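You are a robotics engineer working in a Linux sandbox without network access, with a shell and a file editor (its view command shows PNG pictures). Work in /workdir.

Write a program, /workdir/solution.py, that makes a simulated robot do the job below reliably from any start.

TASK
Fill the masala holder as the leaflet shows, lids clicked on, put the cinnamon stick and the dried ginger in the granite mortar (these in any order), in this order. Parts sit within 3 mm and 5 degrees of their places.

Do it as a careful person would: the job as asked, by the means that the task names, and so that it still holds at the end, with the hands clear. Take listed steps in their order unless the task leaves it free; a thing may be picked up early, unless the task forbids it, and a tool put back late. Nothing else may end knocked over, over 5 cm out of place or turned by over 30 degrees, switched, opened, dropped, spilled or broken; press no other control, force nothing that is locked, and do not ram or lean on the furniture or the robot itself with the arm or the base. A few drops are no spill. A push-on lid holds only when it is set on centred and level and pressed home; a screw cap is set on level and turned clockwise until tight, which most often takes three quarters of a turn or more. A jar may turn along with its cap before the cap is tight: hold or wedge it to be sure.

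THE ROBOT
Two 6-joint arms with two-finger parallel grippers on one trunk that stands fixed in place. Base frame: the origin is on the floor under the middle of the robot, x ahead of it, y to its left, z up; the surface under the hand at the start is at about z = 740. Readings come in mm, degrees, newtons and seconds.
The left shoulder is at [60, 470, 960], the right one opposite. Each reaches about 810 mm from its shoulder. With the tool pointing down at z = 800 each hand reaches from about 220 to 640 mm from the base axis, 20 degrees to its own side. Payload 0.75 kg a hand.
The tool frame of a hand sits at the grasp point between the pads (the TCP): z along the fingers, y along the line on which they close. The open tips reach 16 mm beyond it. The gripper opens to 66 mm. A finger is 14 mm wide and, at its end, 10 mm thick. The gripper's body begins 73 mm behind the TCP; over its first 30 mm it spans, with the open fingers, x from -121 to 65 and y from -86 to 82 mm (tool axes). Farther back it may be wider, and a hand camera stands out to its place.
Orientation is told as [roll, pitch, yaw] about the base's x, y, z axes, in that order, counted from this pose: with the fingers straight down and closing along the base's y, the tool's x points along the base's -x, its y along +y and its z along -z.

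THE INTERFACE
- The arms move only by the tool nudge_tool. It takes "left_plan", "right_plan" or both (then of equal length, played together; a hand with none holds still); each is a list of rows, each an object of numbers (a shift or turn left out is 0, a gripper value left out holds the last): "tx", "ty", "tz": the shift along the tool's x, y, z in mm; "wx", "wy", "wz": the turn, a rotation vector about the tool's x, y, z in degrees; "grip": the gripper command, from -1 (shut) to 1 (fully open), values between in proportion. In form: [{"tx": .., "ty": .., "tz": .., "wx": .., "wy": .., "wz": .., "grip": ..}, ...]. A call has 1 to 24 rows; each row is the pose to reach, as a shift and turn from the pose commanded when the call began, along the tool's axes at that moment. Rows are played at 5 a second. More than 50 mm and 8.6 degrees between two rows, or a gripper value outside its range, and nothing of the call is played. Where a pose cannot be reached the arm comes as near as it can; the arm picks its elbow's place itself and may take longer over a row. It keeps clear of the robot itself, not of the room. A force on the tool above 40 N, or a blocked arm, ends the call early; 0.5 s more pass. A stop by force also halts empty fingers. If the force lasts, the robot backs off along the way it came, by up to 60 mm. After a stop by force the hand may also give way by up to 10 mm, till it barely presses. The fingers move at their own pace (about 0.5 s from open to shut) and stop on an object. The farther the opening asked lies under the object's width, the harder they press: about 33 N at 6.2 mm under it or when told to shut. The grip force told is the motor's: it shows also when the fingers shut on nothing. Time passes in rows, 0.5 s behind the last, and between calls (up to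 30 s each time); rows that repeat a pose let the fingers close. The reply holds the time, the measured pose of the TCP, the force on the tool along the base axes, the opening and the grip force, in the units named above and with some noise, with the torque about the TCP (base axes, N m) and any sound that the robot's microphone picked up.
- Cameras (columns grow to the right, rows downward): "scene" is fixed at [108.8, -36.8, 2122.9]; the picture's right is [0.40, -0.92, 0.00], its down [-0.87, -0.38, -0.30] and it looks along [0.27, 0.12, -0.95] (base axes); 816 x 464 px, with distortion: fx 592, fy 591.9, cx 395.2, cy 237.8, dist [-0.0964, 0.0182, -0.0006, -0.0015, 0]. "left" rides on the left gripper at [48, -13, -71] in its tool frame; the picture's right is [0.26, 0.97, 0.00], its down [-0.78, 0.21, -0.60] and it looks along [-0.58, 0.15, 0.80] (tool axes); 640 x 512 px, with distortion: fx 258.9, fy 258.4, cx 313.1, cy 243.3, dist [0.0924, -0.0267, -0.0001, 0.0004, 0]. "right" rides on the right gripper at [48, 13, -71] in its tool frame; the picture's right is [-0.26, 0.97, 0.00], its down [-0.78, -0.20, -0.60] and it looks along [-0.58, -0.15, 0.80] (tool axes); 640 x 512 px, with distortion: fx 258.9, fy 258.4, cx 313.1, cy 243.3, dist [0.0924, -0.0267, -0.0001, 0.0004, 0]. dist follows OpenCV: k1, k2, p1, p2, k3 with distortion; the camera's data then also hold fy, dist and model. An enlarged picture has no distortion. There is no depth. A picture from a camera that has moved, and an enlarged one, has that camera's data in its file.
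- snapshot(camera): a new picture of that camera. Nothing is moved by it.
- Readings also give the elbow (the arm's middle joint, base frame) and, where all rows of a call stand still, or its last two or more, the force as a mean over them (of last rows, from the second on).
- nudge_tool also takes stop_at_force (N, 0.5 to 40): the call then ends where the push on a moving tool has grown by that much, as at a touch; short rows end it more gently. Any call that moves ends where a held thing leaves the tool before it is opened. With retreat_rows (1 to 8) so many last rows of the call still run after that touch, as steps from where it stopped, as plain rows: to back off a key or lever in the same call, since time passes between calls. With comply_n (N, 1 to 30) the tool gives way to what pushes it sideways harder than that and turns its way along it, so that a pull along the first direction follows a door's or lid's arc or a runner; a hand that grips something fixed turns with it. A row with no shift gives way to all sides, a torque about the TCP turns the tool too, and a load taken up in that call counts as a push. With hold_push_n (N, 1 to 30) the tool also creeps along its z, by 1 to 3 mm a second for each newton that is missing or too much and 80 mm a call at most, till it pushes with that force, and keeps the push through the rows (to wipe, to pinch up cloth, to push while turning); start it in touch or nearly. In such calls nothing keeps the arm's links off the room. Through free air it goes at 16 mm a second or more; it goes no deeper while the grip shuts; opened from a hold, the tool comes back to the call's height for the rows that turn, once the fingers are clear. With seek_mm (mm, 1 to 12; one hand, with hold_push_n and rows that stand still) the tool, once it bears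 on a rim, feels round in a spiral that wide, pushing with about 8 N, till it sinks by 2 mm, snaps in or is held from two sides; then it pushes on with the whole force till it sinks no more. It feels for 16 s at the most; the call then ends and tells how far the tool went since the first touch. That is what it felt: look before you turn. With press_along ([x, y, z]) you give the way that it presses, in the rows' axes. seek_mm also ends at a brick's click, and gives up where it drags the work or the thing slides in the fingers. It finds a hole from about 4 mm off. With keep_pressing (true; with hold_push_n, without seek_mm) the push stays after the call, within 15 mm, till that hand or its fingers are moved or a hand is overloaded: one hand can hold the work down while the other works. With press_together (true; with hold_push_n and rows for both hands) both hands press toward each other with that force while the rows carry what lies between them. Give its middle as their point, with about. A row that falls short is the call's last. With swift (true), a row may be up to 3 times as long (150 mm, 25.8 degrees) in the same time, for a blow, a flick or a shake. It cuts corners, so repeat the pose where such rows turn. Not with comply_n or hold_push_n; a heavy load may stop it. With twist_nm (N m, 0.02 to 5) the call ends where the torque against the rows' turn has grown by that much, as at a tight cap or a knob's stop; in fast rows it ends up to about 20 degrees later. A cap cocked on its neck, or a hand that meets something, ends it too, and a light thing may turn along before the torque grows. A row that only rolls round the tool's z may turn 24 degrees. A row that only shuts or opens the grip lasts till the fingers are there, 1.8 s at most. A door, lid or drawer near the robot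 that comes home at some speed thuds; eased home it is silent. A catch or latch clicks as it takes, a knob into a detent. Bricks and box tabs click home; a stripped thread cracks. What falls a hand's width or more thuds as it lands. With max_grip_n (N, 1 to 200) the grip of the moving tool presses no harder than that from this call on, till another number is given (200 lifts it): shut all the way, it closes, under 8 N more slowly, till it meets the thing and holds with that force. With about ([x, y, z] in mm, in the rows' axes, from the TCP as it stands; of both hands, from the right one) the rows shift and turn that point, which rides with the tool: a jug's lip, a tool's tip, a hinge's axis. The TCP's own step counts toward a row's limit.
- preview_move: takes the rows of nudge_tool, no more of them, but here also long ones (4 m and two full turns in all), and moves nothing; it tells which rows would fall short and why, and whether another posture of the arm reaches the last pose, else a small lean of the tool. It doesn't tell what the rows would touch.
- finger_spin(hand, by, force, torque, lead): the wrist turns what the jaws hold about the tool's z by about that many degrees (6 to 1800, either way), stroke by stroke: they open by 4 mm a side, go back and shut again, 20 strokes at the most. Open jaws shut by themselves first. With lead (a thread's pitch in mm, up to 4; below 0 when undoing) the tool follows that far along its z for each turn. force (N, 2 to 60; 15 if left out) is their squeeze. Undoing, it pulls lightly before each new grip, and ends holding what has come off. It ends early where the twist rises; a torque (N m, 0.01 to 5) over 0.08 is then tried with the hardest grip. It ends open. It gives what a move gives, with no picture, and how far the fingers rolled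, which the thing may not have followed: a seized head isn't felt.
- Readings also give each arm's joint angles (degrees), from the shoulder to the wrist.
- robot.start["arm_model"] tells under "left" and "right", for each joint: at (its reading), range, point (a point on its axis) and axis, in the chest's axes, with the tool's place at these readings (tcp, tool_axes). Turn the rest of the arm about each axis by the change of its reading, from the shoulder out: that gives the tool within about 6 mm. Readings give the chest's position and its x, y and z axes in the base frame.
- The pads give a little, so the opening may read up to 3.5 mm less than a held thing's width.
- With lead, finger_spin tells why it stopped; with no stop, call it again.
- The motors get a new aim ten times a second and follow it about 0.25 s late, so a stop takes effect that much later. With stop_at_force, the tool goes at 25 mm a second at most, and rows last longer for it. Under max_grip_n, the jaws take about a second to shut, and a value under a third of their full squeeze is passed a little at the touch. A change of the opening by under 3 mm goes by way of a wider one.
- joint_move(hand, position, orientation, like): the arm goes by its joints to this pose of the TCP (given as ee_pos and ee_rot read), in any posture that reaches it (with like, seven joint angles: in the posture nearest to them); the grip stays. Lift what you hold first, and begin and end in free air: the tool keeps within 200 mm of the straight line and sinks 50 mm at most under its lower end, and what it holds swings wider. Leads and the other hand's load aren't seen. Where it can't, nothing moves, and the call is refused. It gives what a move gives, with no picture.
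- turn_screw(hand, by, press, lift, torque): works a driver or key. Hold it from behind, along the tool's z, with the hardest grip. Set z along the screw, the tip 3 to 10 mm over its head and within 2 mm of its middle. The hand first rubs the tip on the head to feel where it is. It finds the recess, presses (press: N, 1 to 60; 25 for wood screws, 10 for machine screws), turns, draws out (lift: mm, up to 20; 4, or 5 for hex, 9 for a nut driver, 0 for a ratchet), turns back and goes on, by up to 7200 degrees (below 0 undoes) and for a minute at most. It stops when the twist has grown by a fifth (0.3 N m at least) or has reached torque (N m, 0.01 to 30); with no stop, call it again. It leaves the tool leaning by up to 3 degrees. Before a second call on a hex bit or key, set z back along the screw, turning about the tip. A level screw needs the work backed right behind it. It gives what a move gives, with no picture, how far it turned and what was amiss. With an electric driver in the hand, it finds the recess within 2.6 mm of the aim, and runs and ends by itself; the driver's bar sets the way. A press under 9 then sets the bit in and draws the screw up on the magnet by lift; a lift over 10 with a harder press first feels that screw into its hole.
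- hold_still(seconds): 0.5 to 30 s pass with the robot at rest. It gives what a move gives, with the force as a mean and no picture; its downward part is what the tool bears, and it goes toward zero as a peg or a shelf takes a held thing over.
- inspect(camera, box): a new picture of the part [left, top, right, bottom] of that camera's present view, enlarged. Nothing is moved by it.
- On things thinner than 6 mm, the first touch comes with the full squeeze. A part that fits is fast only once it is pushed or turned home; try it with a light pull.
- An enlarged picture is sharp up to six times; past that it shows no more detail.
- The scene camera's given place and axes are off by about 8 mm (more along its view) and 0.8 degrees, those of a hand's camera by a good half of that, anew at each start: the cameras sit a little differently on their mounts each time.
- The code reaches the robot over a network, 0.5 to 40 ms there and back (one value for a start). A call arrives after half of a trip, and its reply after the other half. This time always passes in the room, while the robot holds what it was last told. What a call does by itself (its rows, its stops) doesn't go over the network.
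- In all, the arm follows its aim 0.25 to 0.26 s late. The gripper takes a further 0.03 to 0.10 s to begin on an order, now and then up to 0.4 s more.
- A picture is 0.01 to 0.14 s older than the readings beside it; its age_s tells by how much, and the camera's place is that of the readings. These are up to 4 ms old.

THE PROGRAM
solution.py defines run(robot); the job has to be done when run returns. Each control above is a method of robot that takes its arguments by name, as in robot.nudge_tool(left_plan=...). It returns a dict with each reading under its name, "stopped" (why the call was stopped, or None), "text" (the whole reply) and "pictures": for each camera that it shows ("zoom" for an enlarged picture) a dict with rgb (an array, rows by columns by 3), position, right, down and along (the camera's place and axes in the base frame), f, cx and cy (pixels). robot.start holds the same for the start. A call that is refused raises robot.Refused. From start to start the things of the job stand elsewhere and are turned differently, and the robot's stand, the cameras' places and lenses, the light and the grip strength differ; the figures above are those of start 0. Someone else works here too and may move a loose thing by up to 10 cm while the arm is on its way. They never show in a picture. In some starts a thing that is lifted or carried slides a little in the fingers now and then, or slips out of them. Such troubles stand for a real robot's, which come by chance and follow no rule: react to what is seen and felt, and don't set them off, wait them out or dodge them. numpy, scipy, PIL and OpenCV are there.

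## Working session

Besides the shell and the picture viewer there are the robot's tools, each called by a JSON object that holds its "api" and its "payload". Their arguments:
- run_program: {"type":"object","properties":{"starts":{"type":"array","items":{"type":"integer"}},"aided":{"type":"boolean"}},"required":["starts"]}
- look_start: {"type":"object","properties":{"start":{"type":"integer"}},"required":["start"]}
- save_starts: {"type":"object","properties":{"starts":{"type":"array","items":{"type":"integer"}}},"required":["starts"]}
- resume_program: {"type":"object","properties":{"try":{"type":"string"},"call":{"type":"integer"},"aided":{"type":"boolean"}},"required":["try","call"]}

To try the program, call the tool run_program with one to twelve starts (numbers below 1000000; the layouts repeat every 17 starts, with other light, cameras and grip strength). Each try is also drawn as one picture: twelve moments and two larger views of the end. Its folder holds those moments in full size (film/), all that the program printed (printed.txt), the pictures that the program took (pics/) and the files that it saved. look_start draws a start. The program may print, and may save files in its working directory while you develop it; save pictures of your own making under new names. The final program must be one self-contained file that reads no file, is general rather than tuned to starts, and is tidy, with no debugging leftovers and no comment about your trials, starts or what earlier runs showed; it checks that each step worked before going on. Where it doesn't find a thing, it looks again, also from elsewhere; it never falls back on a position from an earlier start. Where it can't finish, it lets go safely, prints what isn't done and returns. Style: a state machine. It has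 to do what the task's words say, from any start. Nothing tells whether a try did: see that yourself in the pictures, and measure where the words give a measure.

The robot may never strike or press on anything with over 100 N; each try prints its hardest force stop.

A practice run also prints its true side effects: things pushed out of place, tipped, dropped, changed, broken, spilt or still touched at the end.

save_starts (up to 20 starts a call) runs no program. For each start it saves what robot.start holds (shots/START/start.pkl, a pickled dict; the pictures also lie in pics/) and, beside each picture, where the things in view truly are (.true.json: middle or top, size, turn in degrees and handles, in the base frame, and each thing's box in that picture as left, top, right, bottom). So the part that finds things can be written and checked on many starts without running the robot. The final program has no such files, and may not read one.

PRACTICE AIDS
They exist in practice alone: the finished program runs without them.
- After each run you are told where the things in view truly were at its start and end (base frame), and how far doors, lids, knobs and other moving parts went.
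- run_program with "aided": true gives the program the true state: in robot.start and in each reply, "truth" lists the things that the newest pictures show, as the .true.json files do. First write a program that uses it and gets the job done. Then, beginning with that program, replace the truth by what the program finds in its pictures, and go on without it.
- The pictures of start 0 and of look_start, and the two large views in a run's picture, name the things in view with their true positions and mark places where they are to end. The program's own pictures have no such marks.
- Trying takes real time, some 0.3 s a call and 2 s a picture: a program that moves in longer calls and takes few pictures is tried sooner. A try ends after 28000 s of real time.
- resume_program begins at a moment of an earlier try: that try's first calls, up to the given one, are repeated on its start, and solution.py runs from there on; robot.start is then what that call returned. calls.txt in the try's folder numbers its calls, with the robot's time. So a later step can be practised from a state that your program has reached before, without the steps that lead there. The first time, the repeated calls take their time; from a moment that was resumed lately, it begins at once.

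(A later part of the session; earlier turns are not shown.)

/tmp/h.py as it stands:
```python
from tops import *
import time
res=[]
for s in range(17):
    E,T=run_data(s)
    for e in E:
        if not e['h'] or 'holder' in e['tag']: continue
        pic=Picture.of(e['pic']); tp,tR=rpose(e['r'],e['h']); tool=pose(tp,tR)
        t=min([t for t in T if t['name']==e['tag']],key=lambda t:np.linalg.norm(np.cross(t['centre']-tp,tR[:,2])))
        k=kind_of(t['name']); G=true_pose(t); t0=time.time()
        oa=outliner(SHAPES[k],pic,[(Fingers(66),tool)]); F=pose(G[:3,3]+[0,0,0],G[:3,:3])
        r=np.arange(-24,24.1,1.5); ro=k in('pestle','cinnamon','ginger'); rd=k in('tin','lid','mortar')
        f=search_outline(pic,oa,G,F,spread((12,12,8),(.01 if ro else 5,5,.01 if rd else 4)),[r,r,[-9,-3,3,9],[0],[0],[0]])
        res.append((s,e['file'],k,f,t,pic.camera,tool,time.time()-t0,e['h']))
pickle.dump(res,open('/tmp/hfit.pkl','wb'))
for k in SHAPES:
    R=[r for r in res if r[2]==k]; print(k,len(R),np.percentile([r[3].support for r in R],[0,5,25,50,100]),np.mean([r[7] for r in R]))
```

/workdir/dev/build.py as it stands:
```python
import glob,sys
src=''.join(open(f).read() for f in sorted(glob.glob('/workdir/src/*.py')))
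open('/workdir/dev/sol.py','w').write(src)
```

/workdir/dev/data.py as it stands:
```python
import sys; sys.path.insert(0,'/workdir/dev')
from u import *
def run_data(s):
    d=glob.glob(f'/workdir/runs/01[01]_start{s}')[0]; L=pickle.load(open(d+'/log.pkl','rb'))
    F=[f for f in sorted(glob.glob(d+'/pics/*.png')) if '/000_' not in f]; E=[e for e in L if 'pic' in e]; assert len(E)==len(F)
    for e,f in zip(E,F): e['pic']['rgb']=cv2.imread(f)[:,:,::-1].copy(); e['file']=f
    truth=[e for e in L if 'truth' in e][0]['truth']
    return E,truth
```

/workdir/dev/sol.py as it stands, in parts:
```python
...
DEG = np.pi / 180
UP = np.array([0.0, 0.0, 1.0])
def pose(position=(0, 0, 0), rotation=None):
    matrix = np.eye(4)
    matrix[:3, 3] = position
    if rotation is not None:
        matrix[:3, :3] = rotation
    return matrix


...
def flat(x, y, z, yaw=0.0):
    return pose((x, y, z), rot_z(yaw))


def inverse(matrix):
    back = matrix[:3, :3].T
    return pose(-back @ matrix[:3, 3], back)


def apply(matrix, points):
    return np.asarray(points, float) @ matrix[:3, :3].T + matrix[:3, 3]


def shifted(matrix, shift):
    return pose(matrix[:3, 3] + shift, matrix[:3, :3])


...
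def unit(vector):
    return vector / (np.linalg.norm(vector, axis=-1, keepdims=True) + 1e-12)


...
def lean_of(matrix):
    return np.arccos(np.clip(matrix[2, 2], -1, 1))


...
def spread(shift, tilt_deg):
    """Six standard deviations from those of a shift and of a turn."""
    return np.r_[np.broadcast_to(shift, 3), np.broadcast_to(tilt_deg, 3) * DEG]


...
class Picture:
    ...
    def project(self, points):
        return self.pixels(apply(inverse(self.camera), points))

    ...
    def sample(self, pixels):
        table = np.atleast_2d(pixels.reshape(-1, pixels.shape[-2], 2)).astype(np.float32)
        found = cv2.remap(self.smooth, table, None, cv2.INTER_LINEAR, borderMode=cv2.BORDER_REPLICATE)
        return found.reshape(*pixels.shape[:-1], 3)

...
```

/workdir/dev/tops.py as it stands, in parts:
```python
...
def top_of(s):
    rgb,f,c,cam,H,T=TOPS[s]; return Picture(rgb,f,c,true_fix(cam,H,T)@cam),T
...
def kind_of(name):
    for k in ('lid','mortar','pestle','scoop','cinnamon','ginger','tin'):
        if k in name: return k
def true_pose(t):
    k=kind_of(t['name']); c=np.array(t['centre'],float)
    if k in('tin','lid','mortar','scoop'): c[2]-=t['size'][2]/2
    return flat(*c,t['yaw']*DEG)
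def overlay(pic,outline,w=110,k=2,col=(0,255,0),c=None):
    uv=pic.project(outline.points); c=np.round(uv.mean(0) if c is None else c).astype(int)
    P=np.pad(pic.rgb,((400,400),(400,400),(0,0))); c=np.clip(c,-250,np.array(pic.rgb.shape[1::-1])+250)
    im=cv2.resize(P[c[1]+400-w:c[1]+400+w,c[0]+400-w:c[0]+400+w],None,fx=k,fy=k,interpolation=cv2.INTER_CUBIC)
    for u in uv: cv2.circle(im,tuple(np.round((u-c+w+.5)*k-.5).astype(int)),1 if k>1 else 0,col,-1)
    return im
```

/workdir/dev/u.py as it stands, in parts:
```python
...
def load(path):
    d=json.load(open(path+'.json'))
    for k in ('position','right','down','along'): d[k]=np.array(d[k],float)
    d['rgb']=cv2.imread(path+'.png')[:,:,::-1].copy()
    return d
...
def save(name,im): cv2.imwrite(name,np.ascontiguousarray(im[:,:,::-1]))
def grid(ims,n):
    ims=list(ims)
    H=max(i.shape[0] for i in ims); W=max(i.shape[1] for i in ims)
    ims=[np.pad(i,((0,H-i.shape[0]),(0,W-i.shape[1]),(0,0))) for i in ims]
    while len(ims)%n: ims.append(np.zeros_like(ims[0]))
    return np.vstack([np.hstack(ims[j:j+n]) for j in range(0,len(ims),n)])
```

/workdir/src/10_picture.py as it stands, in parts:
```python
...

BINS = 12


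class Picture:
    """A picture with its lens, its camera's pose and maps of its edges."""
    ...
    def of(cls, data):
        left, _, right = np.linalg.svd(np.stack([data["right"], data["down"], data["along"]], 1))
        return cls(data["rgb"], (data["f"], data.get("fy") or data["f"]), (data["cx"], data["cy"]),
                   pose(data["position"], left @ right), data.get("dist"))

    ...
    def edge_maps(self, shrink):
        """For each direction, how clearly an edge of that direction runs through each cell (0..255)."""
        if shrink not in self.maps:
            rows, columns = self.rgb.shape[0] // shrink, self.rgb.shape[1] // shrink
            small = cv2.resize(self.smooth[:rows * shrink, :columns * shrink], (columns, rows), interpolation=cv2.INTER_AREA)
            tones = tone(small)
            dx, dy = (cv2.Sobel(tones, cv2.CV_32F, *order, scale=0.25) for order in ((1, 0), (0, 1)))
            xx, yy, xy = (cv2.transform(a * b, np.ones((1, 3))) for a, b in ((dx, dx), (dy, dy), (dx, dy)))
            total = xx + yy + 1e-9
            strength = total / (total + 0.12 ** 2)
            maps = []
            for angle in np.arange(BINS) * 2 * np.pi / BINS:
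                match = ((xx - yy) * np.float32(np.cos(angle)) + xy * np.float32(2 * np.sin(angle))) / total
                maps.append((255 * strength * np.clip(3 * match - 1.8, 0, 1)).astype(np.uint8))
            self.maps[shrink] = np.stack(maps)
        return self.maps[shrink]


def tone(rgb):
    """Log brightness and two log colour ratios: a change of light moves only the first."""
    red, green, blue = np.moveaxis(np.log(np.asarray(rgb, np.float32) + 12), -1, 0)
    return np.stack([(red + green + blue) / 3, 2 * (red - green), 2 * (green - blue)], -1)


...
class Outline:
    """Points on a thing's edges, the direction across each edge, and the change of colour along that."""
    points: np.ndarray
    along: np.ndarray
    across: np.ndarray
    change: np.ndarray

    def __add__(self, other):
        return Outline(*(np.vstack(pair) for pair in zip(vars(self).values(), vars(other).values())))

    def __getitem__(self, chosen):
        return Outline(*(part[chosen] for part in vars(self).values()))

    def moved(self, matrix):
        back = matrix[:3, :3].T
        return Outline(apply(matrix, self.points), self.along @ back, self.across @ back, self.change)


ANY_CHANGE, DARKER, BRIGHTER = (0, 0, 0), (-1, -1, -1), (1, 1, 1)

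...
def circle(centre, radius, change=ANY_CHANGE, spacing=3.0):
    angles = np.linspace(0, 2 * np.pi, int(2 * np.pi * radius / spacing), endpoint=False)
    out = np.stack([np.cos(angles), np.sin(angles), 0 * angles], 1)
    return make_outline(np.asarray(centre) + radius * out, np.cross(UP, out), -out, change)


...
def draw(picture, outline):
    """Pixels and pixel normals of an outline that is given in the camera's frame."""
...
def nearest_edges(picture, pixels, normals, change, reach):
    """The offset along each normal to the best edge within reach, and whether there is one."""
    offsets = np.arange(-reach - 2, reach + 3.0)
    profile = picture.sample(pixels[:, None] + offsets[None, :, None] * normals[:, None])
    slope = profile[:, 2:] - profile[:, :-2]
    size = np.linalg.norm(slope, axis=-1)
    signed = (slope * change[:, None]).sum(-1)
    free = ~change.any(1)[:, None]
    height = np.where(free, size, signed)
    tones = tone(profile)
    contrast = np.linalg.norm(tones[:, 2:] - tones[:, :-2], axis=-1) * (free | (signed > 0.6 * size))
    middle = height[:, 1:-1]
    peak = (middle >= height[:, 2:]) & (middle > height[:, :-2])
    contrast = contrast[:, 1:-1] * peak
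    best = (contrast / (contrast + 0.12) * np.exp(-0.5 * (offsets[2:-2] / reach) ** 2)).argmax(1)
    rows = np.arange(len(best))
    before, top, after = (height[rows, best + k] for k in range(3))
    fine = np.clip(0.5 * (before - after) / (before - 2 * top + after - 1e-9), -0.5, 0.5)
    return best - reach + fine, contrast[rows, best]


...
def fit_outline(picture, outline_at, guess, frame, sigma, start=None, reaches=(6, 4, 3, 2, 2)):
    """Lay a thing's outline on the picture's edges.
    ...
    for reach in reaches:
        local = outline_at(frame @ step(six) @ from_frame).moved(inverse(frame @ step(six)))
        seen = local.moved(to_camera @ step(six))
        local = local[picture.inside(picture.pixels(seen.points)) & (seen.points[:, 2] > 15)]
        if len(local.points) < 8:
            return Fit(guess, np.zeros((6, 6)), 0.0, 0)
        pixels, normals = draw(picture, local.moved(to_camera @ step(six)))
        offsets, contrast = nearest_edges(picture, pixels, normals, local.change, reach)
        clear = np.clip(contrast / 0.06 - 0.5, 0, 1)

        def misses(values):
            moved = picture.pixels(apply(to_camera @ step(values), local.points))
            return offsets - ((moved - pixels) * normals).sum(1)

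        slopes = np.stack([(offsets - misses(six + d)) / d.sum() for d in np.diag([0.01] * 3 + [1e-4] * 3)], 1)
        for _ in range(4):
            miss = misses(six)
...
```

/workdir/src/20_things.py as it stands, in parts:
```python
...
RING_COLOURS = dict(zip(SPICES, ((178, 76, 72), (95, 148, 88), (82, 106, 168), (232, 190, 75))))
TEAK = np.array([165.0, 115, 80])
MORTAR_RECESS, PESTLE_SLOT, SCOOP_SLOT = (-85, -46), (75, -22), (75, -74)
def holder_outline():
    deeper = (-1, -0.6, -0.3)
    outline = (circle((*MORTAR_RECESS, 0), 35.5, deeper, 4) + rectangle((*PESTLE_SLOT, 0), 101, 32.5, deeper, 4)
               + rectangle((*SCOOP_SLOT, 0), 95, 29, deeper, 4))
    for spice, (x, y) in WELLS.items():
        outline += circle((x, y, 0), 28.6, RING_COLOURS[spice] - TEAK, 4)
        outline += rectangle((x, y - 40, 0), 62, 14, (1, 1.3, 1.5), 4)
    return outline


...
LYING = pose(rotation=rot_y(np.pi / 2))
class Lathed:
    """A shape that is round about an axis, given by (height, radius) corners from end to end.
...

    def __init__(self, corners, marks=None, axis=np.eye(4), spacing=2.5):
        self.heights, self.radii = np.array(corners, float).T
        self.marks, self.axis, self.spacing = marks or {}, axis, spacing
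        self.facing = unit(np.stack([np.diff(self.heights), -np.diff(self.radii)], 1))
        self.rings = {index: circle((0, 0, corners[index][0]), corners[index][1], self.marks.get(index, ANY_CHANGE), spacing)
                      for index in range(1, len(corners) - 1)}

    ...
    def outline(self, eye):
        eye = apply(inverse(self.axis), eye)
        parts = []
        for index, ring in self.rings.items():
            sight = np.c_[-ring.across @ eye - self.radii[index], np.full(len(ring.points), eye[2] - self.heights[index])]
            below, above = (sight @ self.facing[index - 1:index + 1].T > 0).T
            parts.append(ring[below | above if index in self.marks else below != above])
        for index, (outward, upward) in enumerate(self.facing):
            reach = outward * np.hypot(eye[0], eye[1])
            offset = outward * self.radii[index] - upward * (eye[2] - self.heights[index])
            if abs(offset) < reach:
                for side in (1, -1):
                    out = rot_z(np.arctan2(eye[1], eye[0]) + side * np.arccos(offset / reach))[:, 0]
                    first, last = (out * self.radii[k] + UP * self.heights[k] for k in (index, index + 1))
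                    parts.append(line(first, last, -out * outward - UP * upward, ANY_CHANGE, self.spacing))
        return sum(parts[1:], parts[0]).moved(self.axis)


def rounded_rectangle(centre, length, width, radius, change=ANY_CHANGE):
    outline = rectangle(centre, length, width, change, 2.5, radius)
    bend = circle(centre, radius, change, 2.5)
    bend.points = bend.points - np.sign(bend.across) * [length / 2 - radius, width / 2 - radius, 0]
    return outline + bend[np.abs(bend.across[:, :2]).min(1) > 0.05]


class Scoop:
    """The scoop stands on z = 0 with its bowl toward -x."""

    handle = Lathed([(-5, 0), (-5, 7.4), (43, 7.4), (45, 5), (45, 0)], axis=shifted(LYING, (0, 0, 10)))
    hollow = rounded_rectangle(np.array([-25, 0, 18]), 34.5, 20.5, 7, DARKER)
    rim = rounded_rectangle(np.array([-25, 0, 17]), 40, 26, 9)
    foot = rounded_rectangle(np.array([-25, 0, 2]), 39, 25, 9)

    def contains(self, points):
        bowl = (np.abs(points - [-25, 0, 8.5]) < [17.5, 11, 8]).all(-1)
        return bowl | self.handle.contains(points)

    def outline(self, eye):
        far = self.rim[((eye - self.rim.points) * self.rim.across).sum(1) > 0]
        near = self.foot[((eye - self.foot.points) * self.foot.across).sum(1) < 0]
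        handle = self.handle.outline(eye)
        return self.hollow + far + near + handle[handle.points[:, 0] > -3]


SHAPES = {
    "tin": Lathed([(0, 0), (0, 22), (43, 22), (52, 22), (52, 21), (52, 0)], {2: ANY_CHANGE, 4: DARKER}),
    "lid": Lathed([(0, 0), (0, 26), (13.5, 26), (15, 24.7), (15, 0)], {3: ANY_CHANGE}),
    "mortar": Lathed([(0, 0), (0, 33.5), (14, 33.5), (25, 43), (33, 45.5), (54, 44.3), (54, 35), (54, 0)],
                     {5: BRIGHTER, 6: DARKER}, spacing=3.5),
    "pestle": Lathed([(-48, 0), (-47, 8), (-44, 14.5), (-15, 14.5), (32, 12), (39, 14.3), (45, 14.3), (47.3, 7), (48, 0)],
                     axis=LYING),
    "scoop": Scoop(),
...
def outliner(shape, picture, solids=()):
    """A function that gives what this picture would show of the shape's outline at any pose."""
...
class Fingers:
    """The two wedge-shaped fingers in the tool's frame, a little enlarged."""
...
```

View /tmp/m.png

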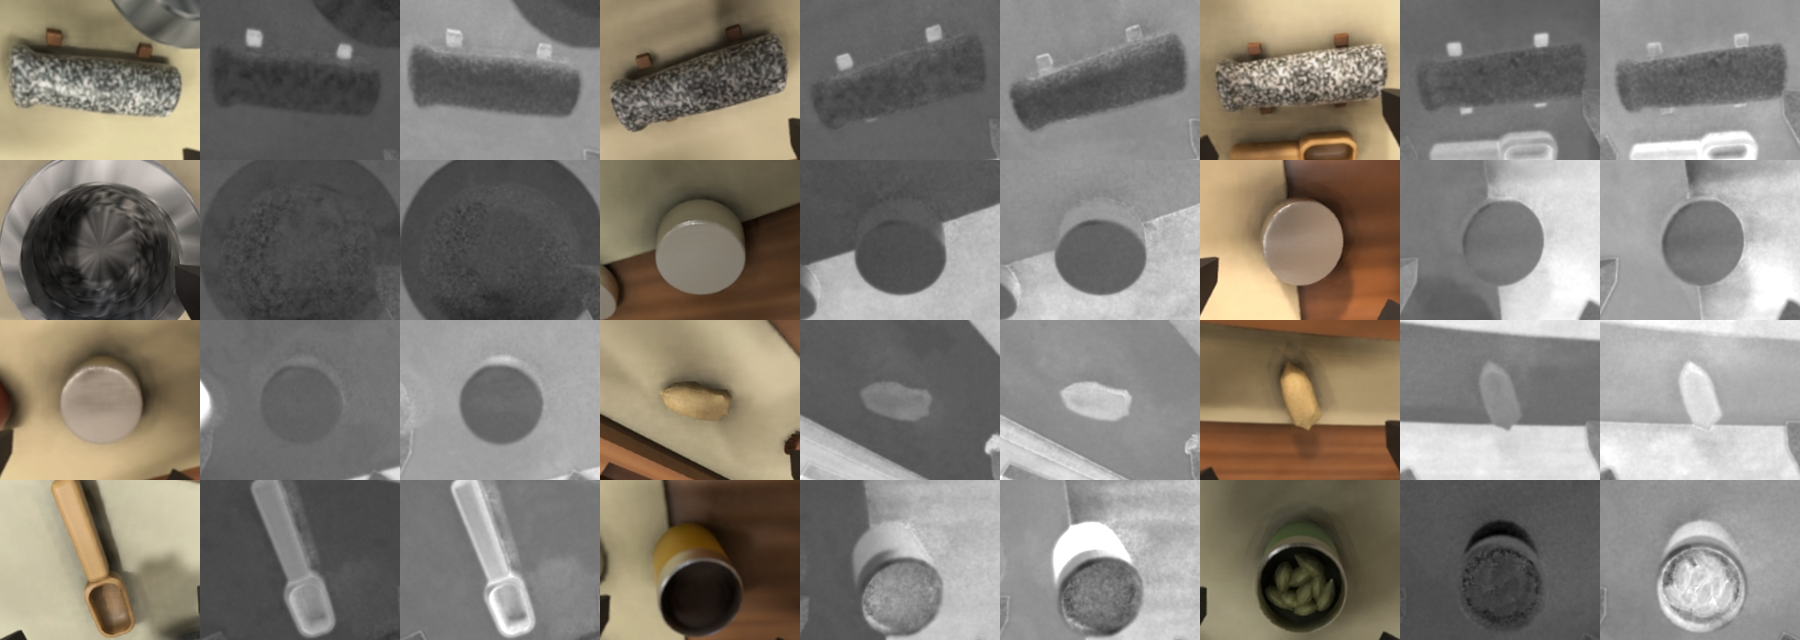

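```bash
cd /workdir; python - <<'E'
import re
p='src/10_picture.py'; s=open(p).read()
s=s.replace('''            tones = tone(small)
''','''            tones = tone(small) * ANY_WEIGHTS
''').replace("total + 0.12 ** 2","total + 0.09 ** 2")
s=s.replace('BINS = 12\n','BINS = 12\nANY_WEIGHTS = np.array([0.35, 1, 1], np.float32)\n')
s=s.replace('ANY_CHANGE, DARKER, BRIGHTER = (0, 0, 0), (-1, -1, -1), (1, 1, 1)','ANY_CHANGE, DARKER, GREYER = (0, 0, 0), (-1, 0, 0), (0.1, -0.45, -0.9)')
s=s.replace("and the change of colour along that","and the change of tone along that")
a=s.index('    slope = profile[:, 2:]'); b=s.index('    best = (contrast /')
s=s[:a]+'''    tones, brightness = tone(profile), profile.mean(-1) + 12
    tones[..., 0] = brightness / brightness.mean(1, keepdims=True)
    slope = tones[:, 2:] - tones[:, :-2]
    height = np.where(change.any(1)[:, None], (slope * change[:, None]).sum(-1), np.linalg.norm(slope * ANY_WEIGHTS, axis=-1))
    middle = height[:, 1:-1]
    contrast = np.maximum(middle, 0) * (middle >= height[:, 2:]) * (middle > height[:, :-2])
'''+s[b:]
s=s.replace("contrast / (contrast + 0.12)","contrast / (contrast + 0.15)").replace("np.clip(contrast / 0.06 - 0.5, 0, 1)","np.clip(contrast / 0.04 - 0.6, 0, 1)")
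open(p,'w').write(s)
p='src/20_things.py'; s=open(p).read()
s=s.replace("    deeper = (-1, -0.6, -0.3)\n","").replace("deeper","DARKER")
s=s.replace("RING_COLOURS[spice] - TEAK","tone(RING_COLOURS[spice]) - tone(TEAK)").replace("(1, 1.3, 1.5)","(1, -0.5, -0.4)").replace("TEAK = np.array([165.0, 115, 80])","TEAK = (165, 115, 80)")
s=s.replace("def __init__(self, corners, marks=None, axis=np.eye(4), spacing=2.5):","def __init__(self, corners, marks=None, edge=ANY_CHANGE, axis=np.eye(4), spacing=2.5):")
s=s.replace("self.marks, self.axis, self.spacing = marks or {}, axis, spacing","self.marks, self.edge, self.axis, self.spacing = marks or {}, edge, axis, spacing")
s=s.replace("self.marks.get(index, ANY_CHANGE), spacing)","self.marks.get(index, edge), spacing)")
s=s.replace("            parts.append(ring[below | above if index in self.marks else below != above])","""            inward = unit(self.facing[index - 1:index + 1].sum(0))
            rim = Outline(ring.points, ring.along, ring.across * inward[0] - UP * inward[1], ring.change)
            parts.append(ring[below | above] if index in self.marks else rim[below != above])""")
s=s.replace("-out * outward - UP * upward, ANY_CHANGE, self.spacing","-out * outward - UP * upward, self.edge, self.spacing")
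s=s.replace('''"lid": Lathed([(0, 0), (0, 26), (13.5, 26), (15, 24.7), (15, 0)], {3: ANY_CHANGE}),''','''"lid": Lid(),''')
s=s.replace('''{5: BRIGHTER, 6: DARKER}, spacing=3.5''','''{6: DARKER}, GREYER, spacing=3''').replace("""(48, 0)],
                     axis=LYING)""","""(48, 0)],
                     edge=GREYER, axis=LYING)""")
s=s.replace('''SHAPES = {''','''class Lid:
    """The lid's side mirrors whatever is around it, so only its top is used."""

    top = circle((0, 0, 14.7), 25.1, GREYER, 2)
    contains = Lathed([(0, 0), (0, 26), (13, 26), (14.5, 23), (14.5, 0)]).contains

    def outline(self, eye):
        return self.top


SHAPES = {''')
open(p,'w').write(s)
p='/tmp/h.py'; s=open(p).read()
s=s.replace("[r,r,[-9,-3,3,9],[0],[0],[0]])","[r,r,[-9,-3,3,9],tl,tl,[0]])").replace("        f=search","        tl=np.array([-14,-7,0,7,14])*DEG if t['tilt'] and rd else [0]\n        f=search").replace("F=pose(G[:3,3]+[0,0,0],G[:3,:3])","F=pose(G[:3,3]+[0,0,45*(k=='tin')+15*(k=='lid')],G[:3,:3])").replace("(.01 if ro else 5,5,","(.01 if ro else 4+t['tilt'],4+t['tilt']*rd,")
open(p,'w').write(s)
E
./py /tmp/h.py
cat > /tmp/tune.py <<'E'
from tops import *
res=pickle.load(open('/tmp/hfit.pkl','rb'))
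def data(k,n):
    R=[r for r in res if r[2]==k and r[3].support>.45 and (r[4]['tilt']==0 or k=='pestle')][:n]
    return [(Picture.of(load(r[1][:-4])),r[6],r[3].pose) for r in R]
def tune(k,make,p,steps,n=16):
    D=data(k,n); p=np.array(p,float); ro=k in('pestle','cinnamon','ginger'); rd=k in('tin','lid','mortar')
    P=[d[2] for d in D]
    def ev(p,keep=False):
        sh=make(*p); o=[]
        for i,(pic,tool,G) in enumerate(D):
            oa=outliner(sh,pic,[(Fingers(66),tool)]); f=fit_outline(pic,oa,P[i],P[i],spread(5,(.01 if ro else 3,3,.01 if rd else 3)),reaches=(3,2))
            ol=oa(f.pose).moved(inverse(pic.camera)); px,nm=draw(pic,ol); off,c=nearest_edges(pic,px,nm,ol.change,3)
            o.append((np.exp(-.5*(off/.7)**2)*np.clip(c/.04-.6,0,1)).mean())
            if keep: P[i]=f.pose
        return np.mean(o)
    for sc in (1,1,.5,.5):
        best=ev(p,True); best=ev(p)
        for j in range(len(p)):
            for sg in (1,-1):
                q=p.copy(); q[j]+=sg*steps[j]*sc; v=ev(q)
                if v>best: best,p=v,q; break
        print(k,p,round(best,3),flush=True)
class Sc(Scoop):
    def __init__(s,hz,hr,hl,hw,hc,rz,fz,fi,he):
        s.handle=Lathed([(-5,0),(-5,hr),(he-2,hr),(he,5),(he,0)],axis=shifted(LYING,(0,0,hz)))
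        s.hollow=rounded_rectangle(np.array([-25,0,18]),hl,hw,hc,DARKER); s.rim=rounded_rectangle(np.array([-25,0,rz]),40,26,9); s.foot=rounded_rectangle(np.array([-25,0,fz]),40-fi,26-fi,9)
if __name__=='__main__':
    tune('tin',lambda a,b,c,d:Lathed([(0,0),(d,22),(a,22),(c,22),(c,b),(c,0)],{2:ANY_CHANGE,4:DARKER}),[42,21,52,0.],[1,.4,1,1])
    tune('scoop',Sc,[10,7.4,34.5,20.5,7,17,2,1,45],[1.5,.5,.6,.6,1,1,2,1,.6])
E
./py /tmp/tune.py
```

```text
tin 68 [0.08 0.55 0.59 0.62 0.8 ] 0.39094653900931864
lid 68 [0.82 0.89 0.95 0.97 1.  ] 0.4693760451148538
mortar 17 [0.53 0.58 0.62 0.63 0.73] 0.2680177127613741
pestle 17 [0.37 0.37 0.62 0.67 0.76] 0.4118647014393526
scoop 17 [0.47 0.54 0.7  0.8  0.91] 0.1254751822527717
cinnamon 16 [0.88 0.88 0.96 0.98 1.  ] 0.12778271734714508
ginger 17 [0.65 0.67 0.74 0.76 0.83] 0.13032793998718262
tin [41.  20.6 52.   1. ] 0.607
tin [40.  20.6 53.   2. ] 0.632
tin [40.  20.8 53.5  2.5] 0.648
tin [40.  20.8 53.5  3. ] 0.658
scoop [11.5  7.9 34.5 20.5  7.  17.   4.   1.  44.4] 0.751
scoop [10.   7.9 34.5 20.5  8.  17.   4.   1.  43.8] 0.767
scoop [10.   7.9 34.8 20.5  8.  17.   5.   0.5 44.1] 0.773
scoop [10.75  7.9  34.8  20.5   8.   17.    5.    0.5  44.1 ] 0.772
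```

```bash
cd /workdir; python - <<'E'
p='src/20_things.py'; s=open(p).read()
s=s.replace("[(0, 0), (0, 22), (43, 22), (52, 22), (52, 21), (52, 0)]","[(1, 0), (1, 22), (38.5, 22), (52, 22), (52, 20.8), (52, 0)]")
s=s.replace("[(-5, 0), (-5, 7.4), (43, 7.4), (45, 5), (45, 0)], axis=shifted(LYING, (0, 0, 10))","[(-5, 0), (-5, 7.8), (42.3, 7.8), (44.5, 5), (44.5, 0)], axis=shifted(LYING, (0, 0, 10.7))")
s=s.replace("34.5, 20.5, 7, DARKER","34.7, 20.5, 8, DARKER").replace("np.array([-25, 0, 2]), 39, 25, 9","np.array([-25, 0, 4.5]), 39.5, 25.5, 9")
open(p,'w').write(s)
E
./py /tmp/h.py
cat > /tmp/v.py <<'E'
from tops import *
res=pickle.load(open('/tmp/hfit.pkl','rb')); ims=[]
for k,I in (('tin',(1,2,3,30)),('pestle',(0,2,8)),('scoop',(0,1,8)),('mortar',(0,8))):
    R=sorted([r for r in res if r[2]==k],key=lambda r:r[3].support)
    for r in [R[i] for i in I]:
        pic=Picture.of(load(r[1][:-4])); w={'mortar':125,'tin':80}.get(k,100)
        im=overlay(pic,outliner(SHAPES[k],pic,[(Fingers(66),r[6])])(r[3].pose),w,200/w); cv2.putText(im,'%d %.2f'%(r[0],r[3].support),(5,20),0,.7,(255,0,0),2); ims.append(im)
save('/tmp/m.png',grid(ims,4))
for k in('tin','lid'):
    print([(r[4]['tilt'],round(lean_of(r[3].pose)/DEG)) for r in res if r[2]==k and r[4]['tilt']])
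E
./py /tmp/v.py
```

```text
tin 68 [0.09 0.59 0.67 0.72 0.86] 0.36910268839667826
lid 68 [0.82 0.89 0.95 0.97 1.  ] 0.39371245748856487
mortar 17 [0.53 0.58 0.62 0.63 0.73] 0.2279504888197955
pestle 17 [0.37 0.37 0.62 0.67 0.76] 0.2980667843538172
scoop 17 [0.45 0.55 0.71 0.86 0.99] 0.11308988402871524
cinnamon 16 [0.88 0.88 0.96 0.98 1.  ] 0.11535042524337769
ginger 17 [0.65 0.67 0.74 0.76 0.83] 0.10466122627258301
[(12, 11), (10, 12), (13, 10), (10, 9), (17, 18), (12, 11), (12, 12)]
[(9, 10), (8, 8), (8, 7), (9, 8), (10, 7), (11, 14), (11, 13), (8, 8), (8, 6), (10, 10), (8, 5), (9, 7), (12, 12), (12, 12), (10, 13), (8, 9), (14, 15), (9, 7)]
```

View /tmp/m.png

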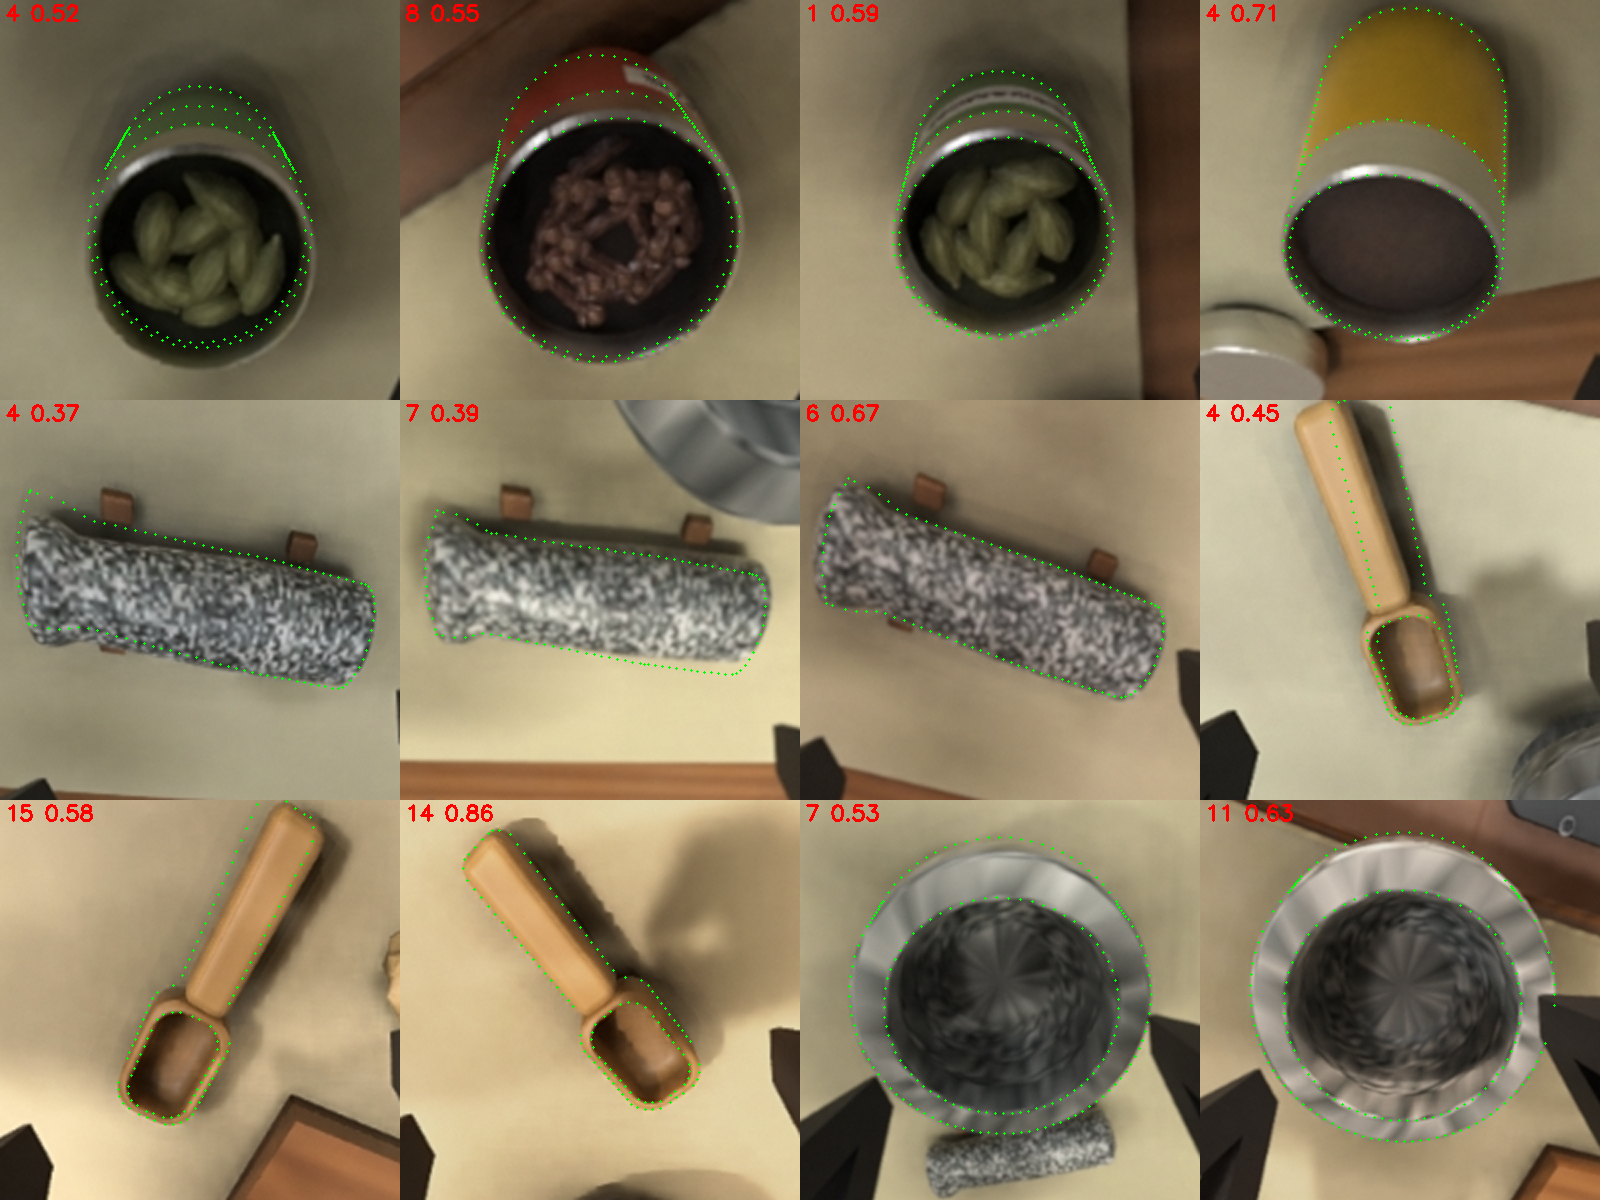

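```bash
cd /workdir; cat > /tmp/v.py <<'E'
from tops import *
from collections import defaultdict
S=defaultdict(list)
def disc(c,r,d=1.):
    g=np.arange(-r,r+.1,d); P=np.stack(np.meshgrid(g,g),-1).reshape(-1,2); P=P[np.hypot(*P.T)<=r]; return np.c_[P,0*P[:,0]]+c
def box(c,l,w): return np.stack(np.meshgrid(np.arange(-l/2,l/2+.1),np.arange(-w/2,w/2+.1),0),-1).reshape(-1,3)+c
for s in range(17):
    top,T=top_of(s); H=flat(*T[0]['centre'][:2],766,T[0]['yaw']*DEG)
    sm=lambda P:tone(top.sample(top.project(P)))
    teak=np.median(sm(apply(H,box((0,12,0),320,6))),0); S['teak'].append(np.r_[teak,0,0])
    def add(n,P):
        t=sm(P); S[n].append(np.r_[np.median(t,0)-teak,t[:,0].std(),np.ptp(np.percentile(t[:,1],[15,85]))])
    add('label',apply(H,np.vstack([box((u,31.5,0),56,0) for u in(-120,-40,40,120)])))
    for u in(-120,120): add('well',apply(H,disc((u,66,0),15)))
    for t in T[1:]:
        k=kind_of(t['name']); G=true_pose(t)
        if k=='tin':
            if t['tilt']==0: add(t['name'],apply(G,disc((0,0,48),14))); add('tinring',apply(G,circle((0,0,50),18.7).points))
        elif k=='lid': add(k,apply(G,disc((0,0,15),17)))
        elif k=='mortar': add(k,apply(G,circle((0,0,54),40).points))
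        elif k=='pestle': add(k,apply(G,box((0,0,13),80,14)))
        elif k=='scoop': add(k,apply(G,box((20,0,17),40,8)))
        elif k: add(k,apply(G,box((0,0,7),28,8)))
        else: add('board',apply(G,box((0,-165,0),700,0)))
for k,v in S.items(): v=np.array(v); print('%-14s'%k,v.mean(0),v.min(0),v.max(0))
E
./py /tmp/v.py
```

```text
teak           [4.9  0.63 0.61 0.   0.  ] [4.7  0.48 0.43 0.   0.  ] [5.11 0.77 0.76 0.   0.  ]
label          [ 0.58 -0.57 -0.44  0.03  0.03] [ 0.46 -0.76 -0.65  0.03  0.01] [ 0.66 -0.47 -0.29  0.04  0.07]
well           [-0.4  -0.11 -0.26  0.07  0.09] [-0.52 -0.2  -0.4   0.04  0.06] [-0.17  0.03 -0.14  0.13  0.13]
clove tin      [-0.46 -0.03 -0.4   0.22  0.18] [-0.63 -0.12 -0.49  0.19  0.14] [-0.34  0.04 -0.34  0.27  0.21]
tinring        [-0.92 -0.42 -0.36  0.14  0.11] [-1.23 -0.62 -0.6   0.03  0.03] [-0.65 -0.17  0.04  0.54  0.3 ]
cardamom tin   [-0.09 -0.56  0.22  0.24  0.03] [-0.19 -0.62  0.1   0.2   0.02] [ 0.02 -0.5   0.3   0.32  0.07]
pepper tin     [-1.   -0.39 -0.51  0.16  0.26] [-1.13 -0.43 -0.61  0.14  0.24] [-0.89 -0.33 -0.43  0.2   0.31]
tea leaf tin   [-0.69 -0.19 -0.33  0.05  0.06] [-0.78 -0.24 -0.43  0.03  0.05] [-0.56 -0.12 -0.25  0.06  0.07]
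mortar         [ 0.36 -0.58 -0.52  0.1   0.03] [ 0.24 -0.65 -0.62  0.08  0.02] [ 0.47 -0.51 -0.46  0.11  0.09]
pestle         [ 0.15 -0.57 -0.5   0.2   0.05] [ 0.06 -0.63 -0.58  0.17  0.04] [ 0.26 -0.51 -0.43  0.22  0.08]
scoop          [ 0.36 -0.25  0.01  0.06  0.08] [ 0.21 -0.75 -0.3   0.02  0.02] [ 0.56 -0.11  0.21  0.17  0.25]
lid            [ 0.31 -0.52 -0.47  0.01  0.01] [-0.12 -0.77 -0.76  0.    0.  ] [ 0.7  -0.4  -0.29  0.03  0.03]
cinnamon       [-0.1   0.17  0.05  0.05  0.05] [-0.27  0.11 -0.07  0.04  0.04] [0.08 0.23 0.12 0.09 0.08]
ginger         [ 0.36 -0.36  0.04  0.05  0.06] [ 0.17 -0.69 -0.15  0.02  0.02] [ 0.45 -0.26  0.14  0.09  0.21]
```

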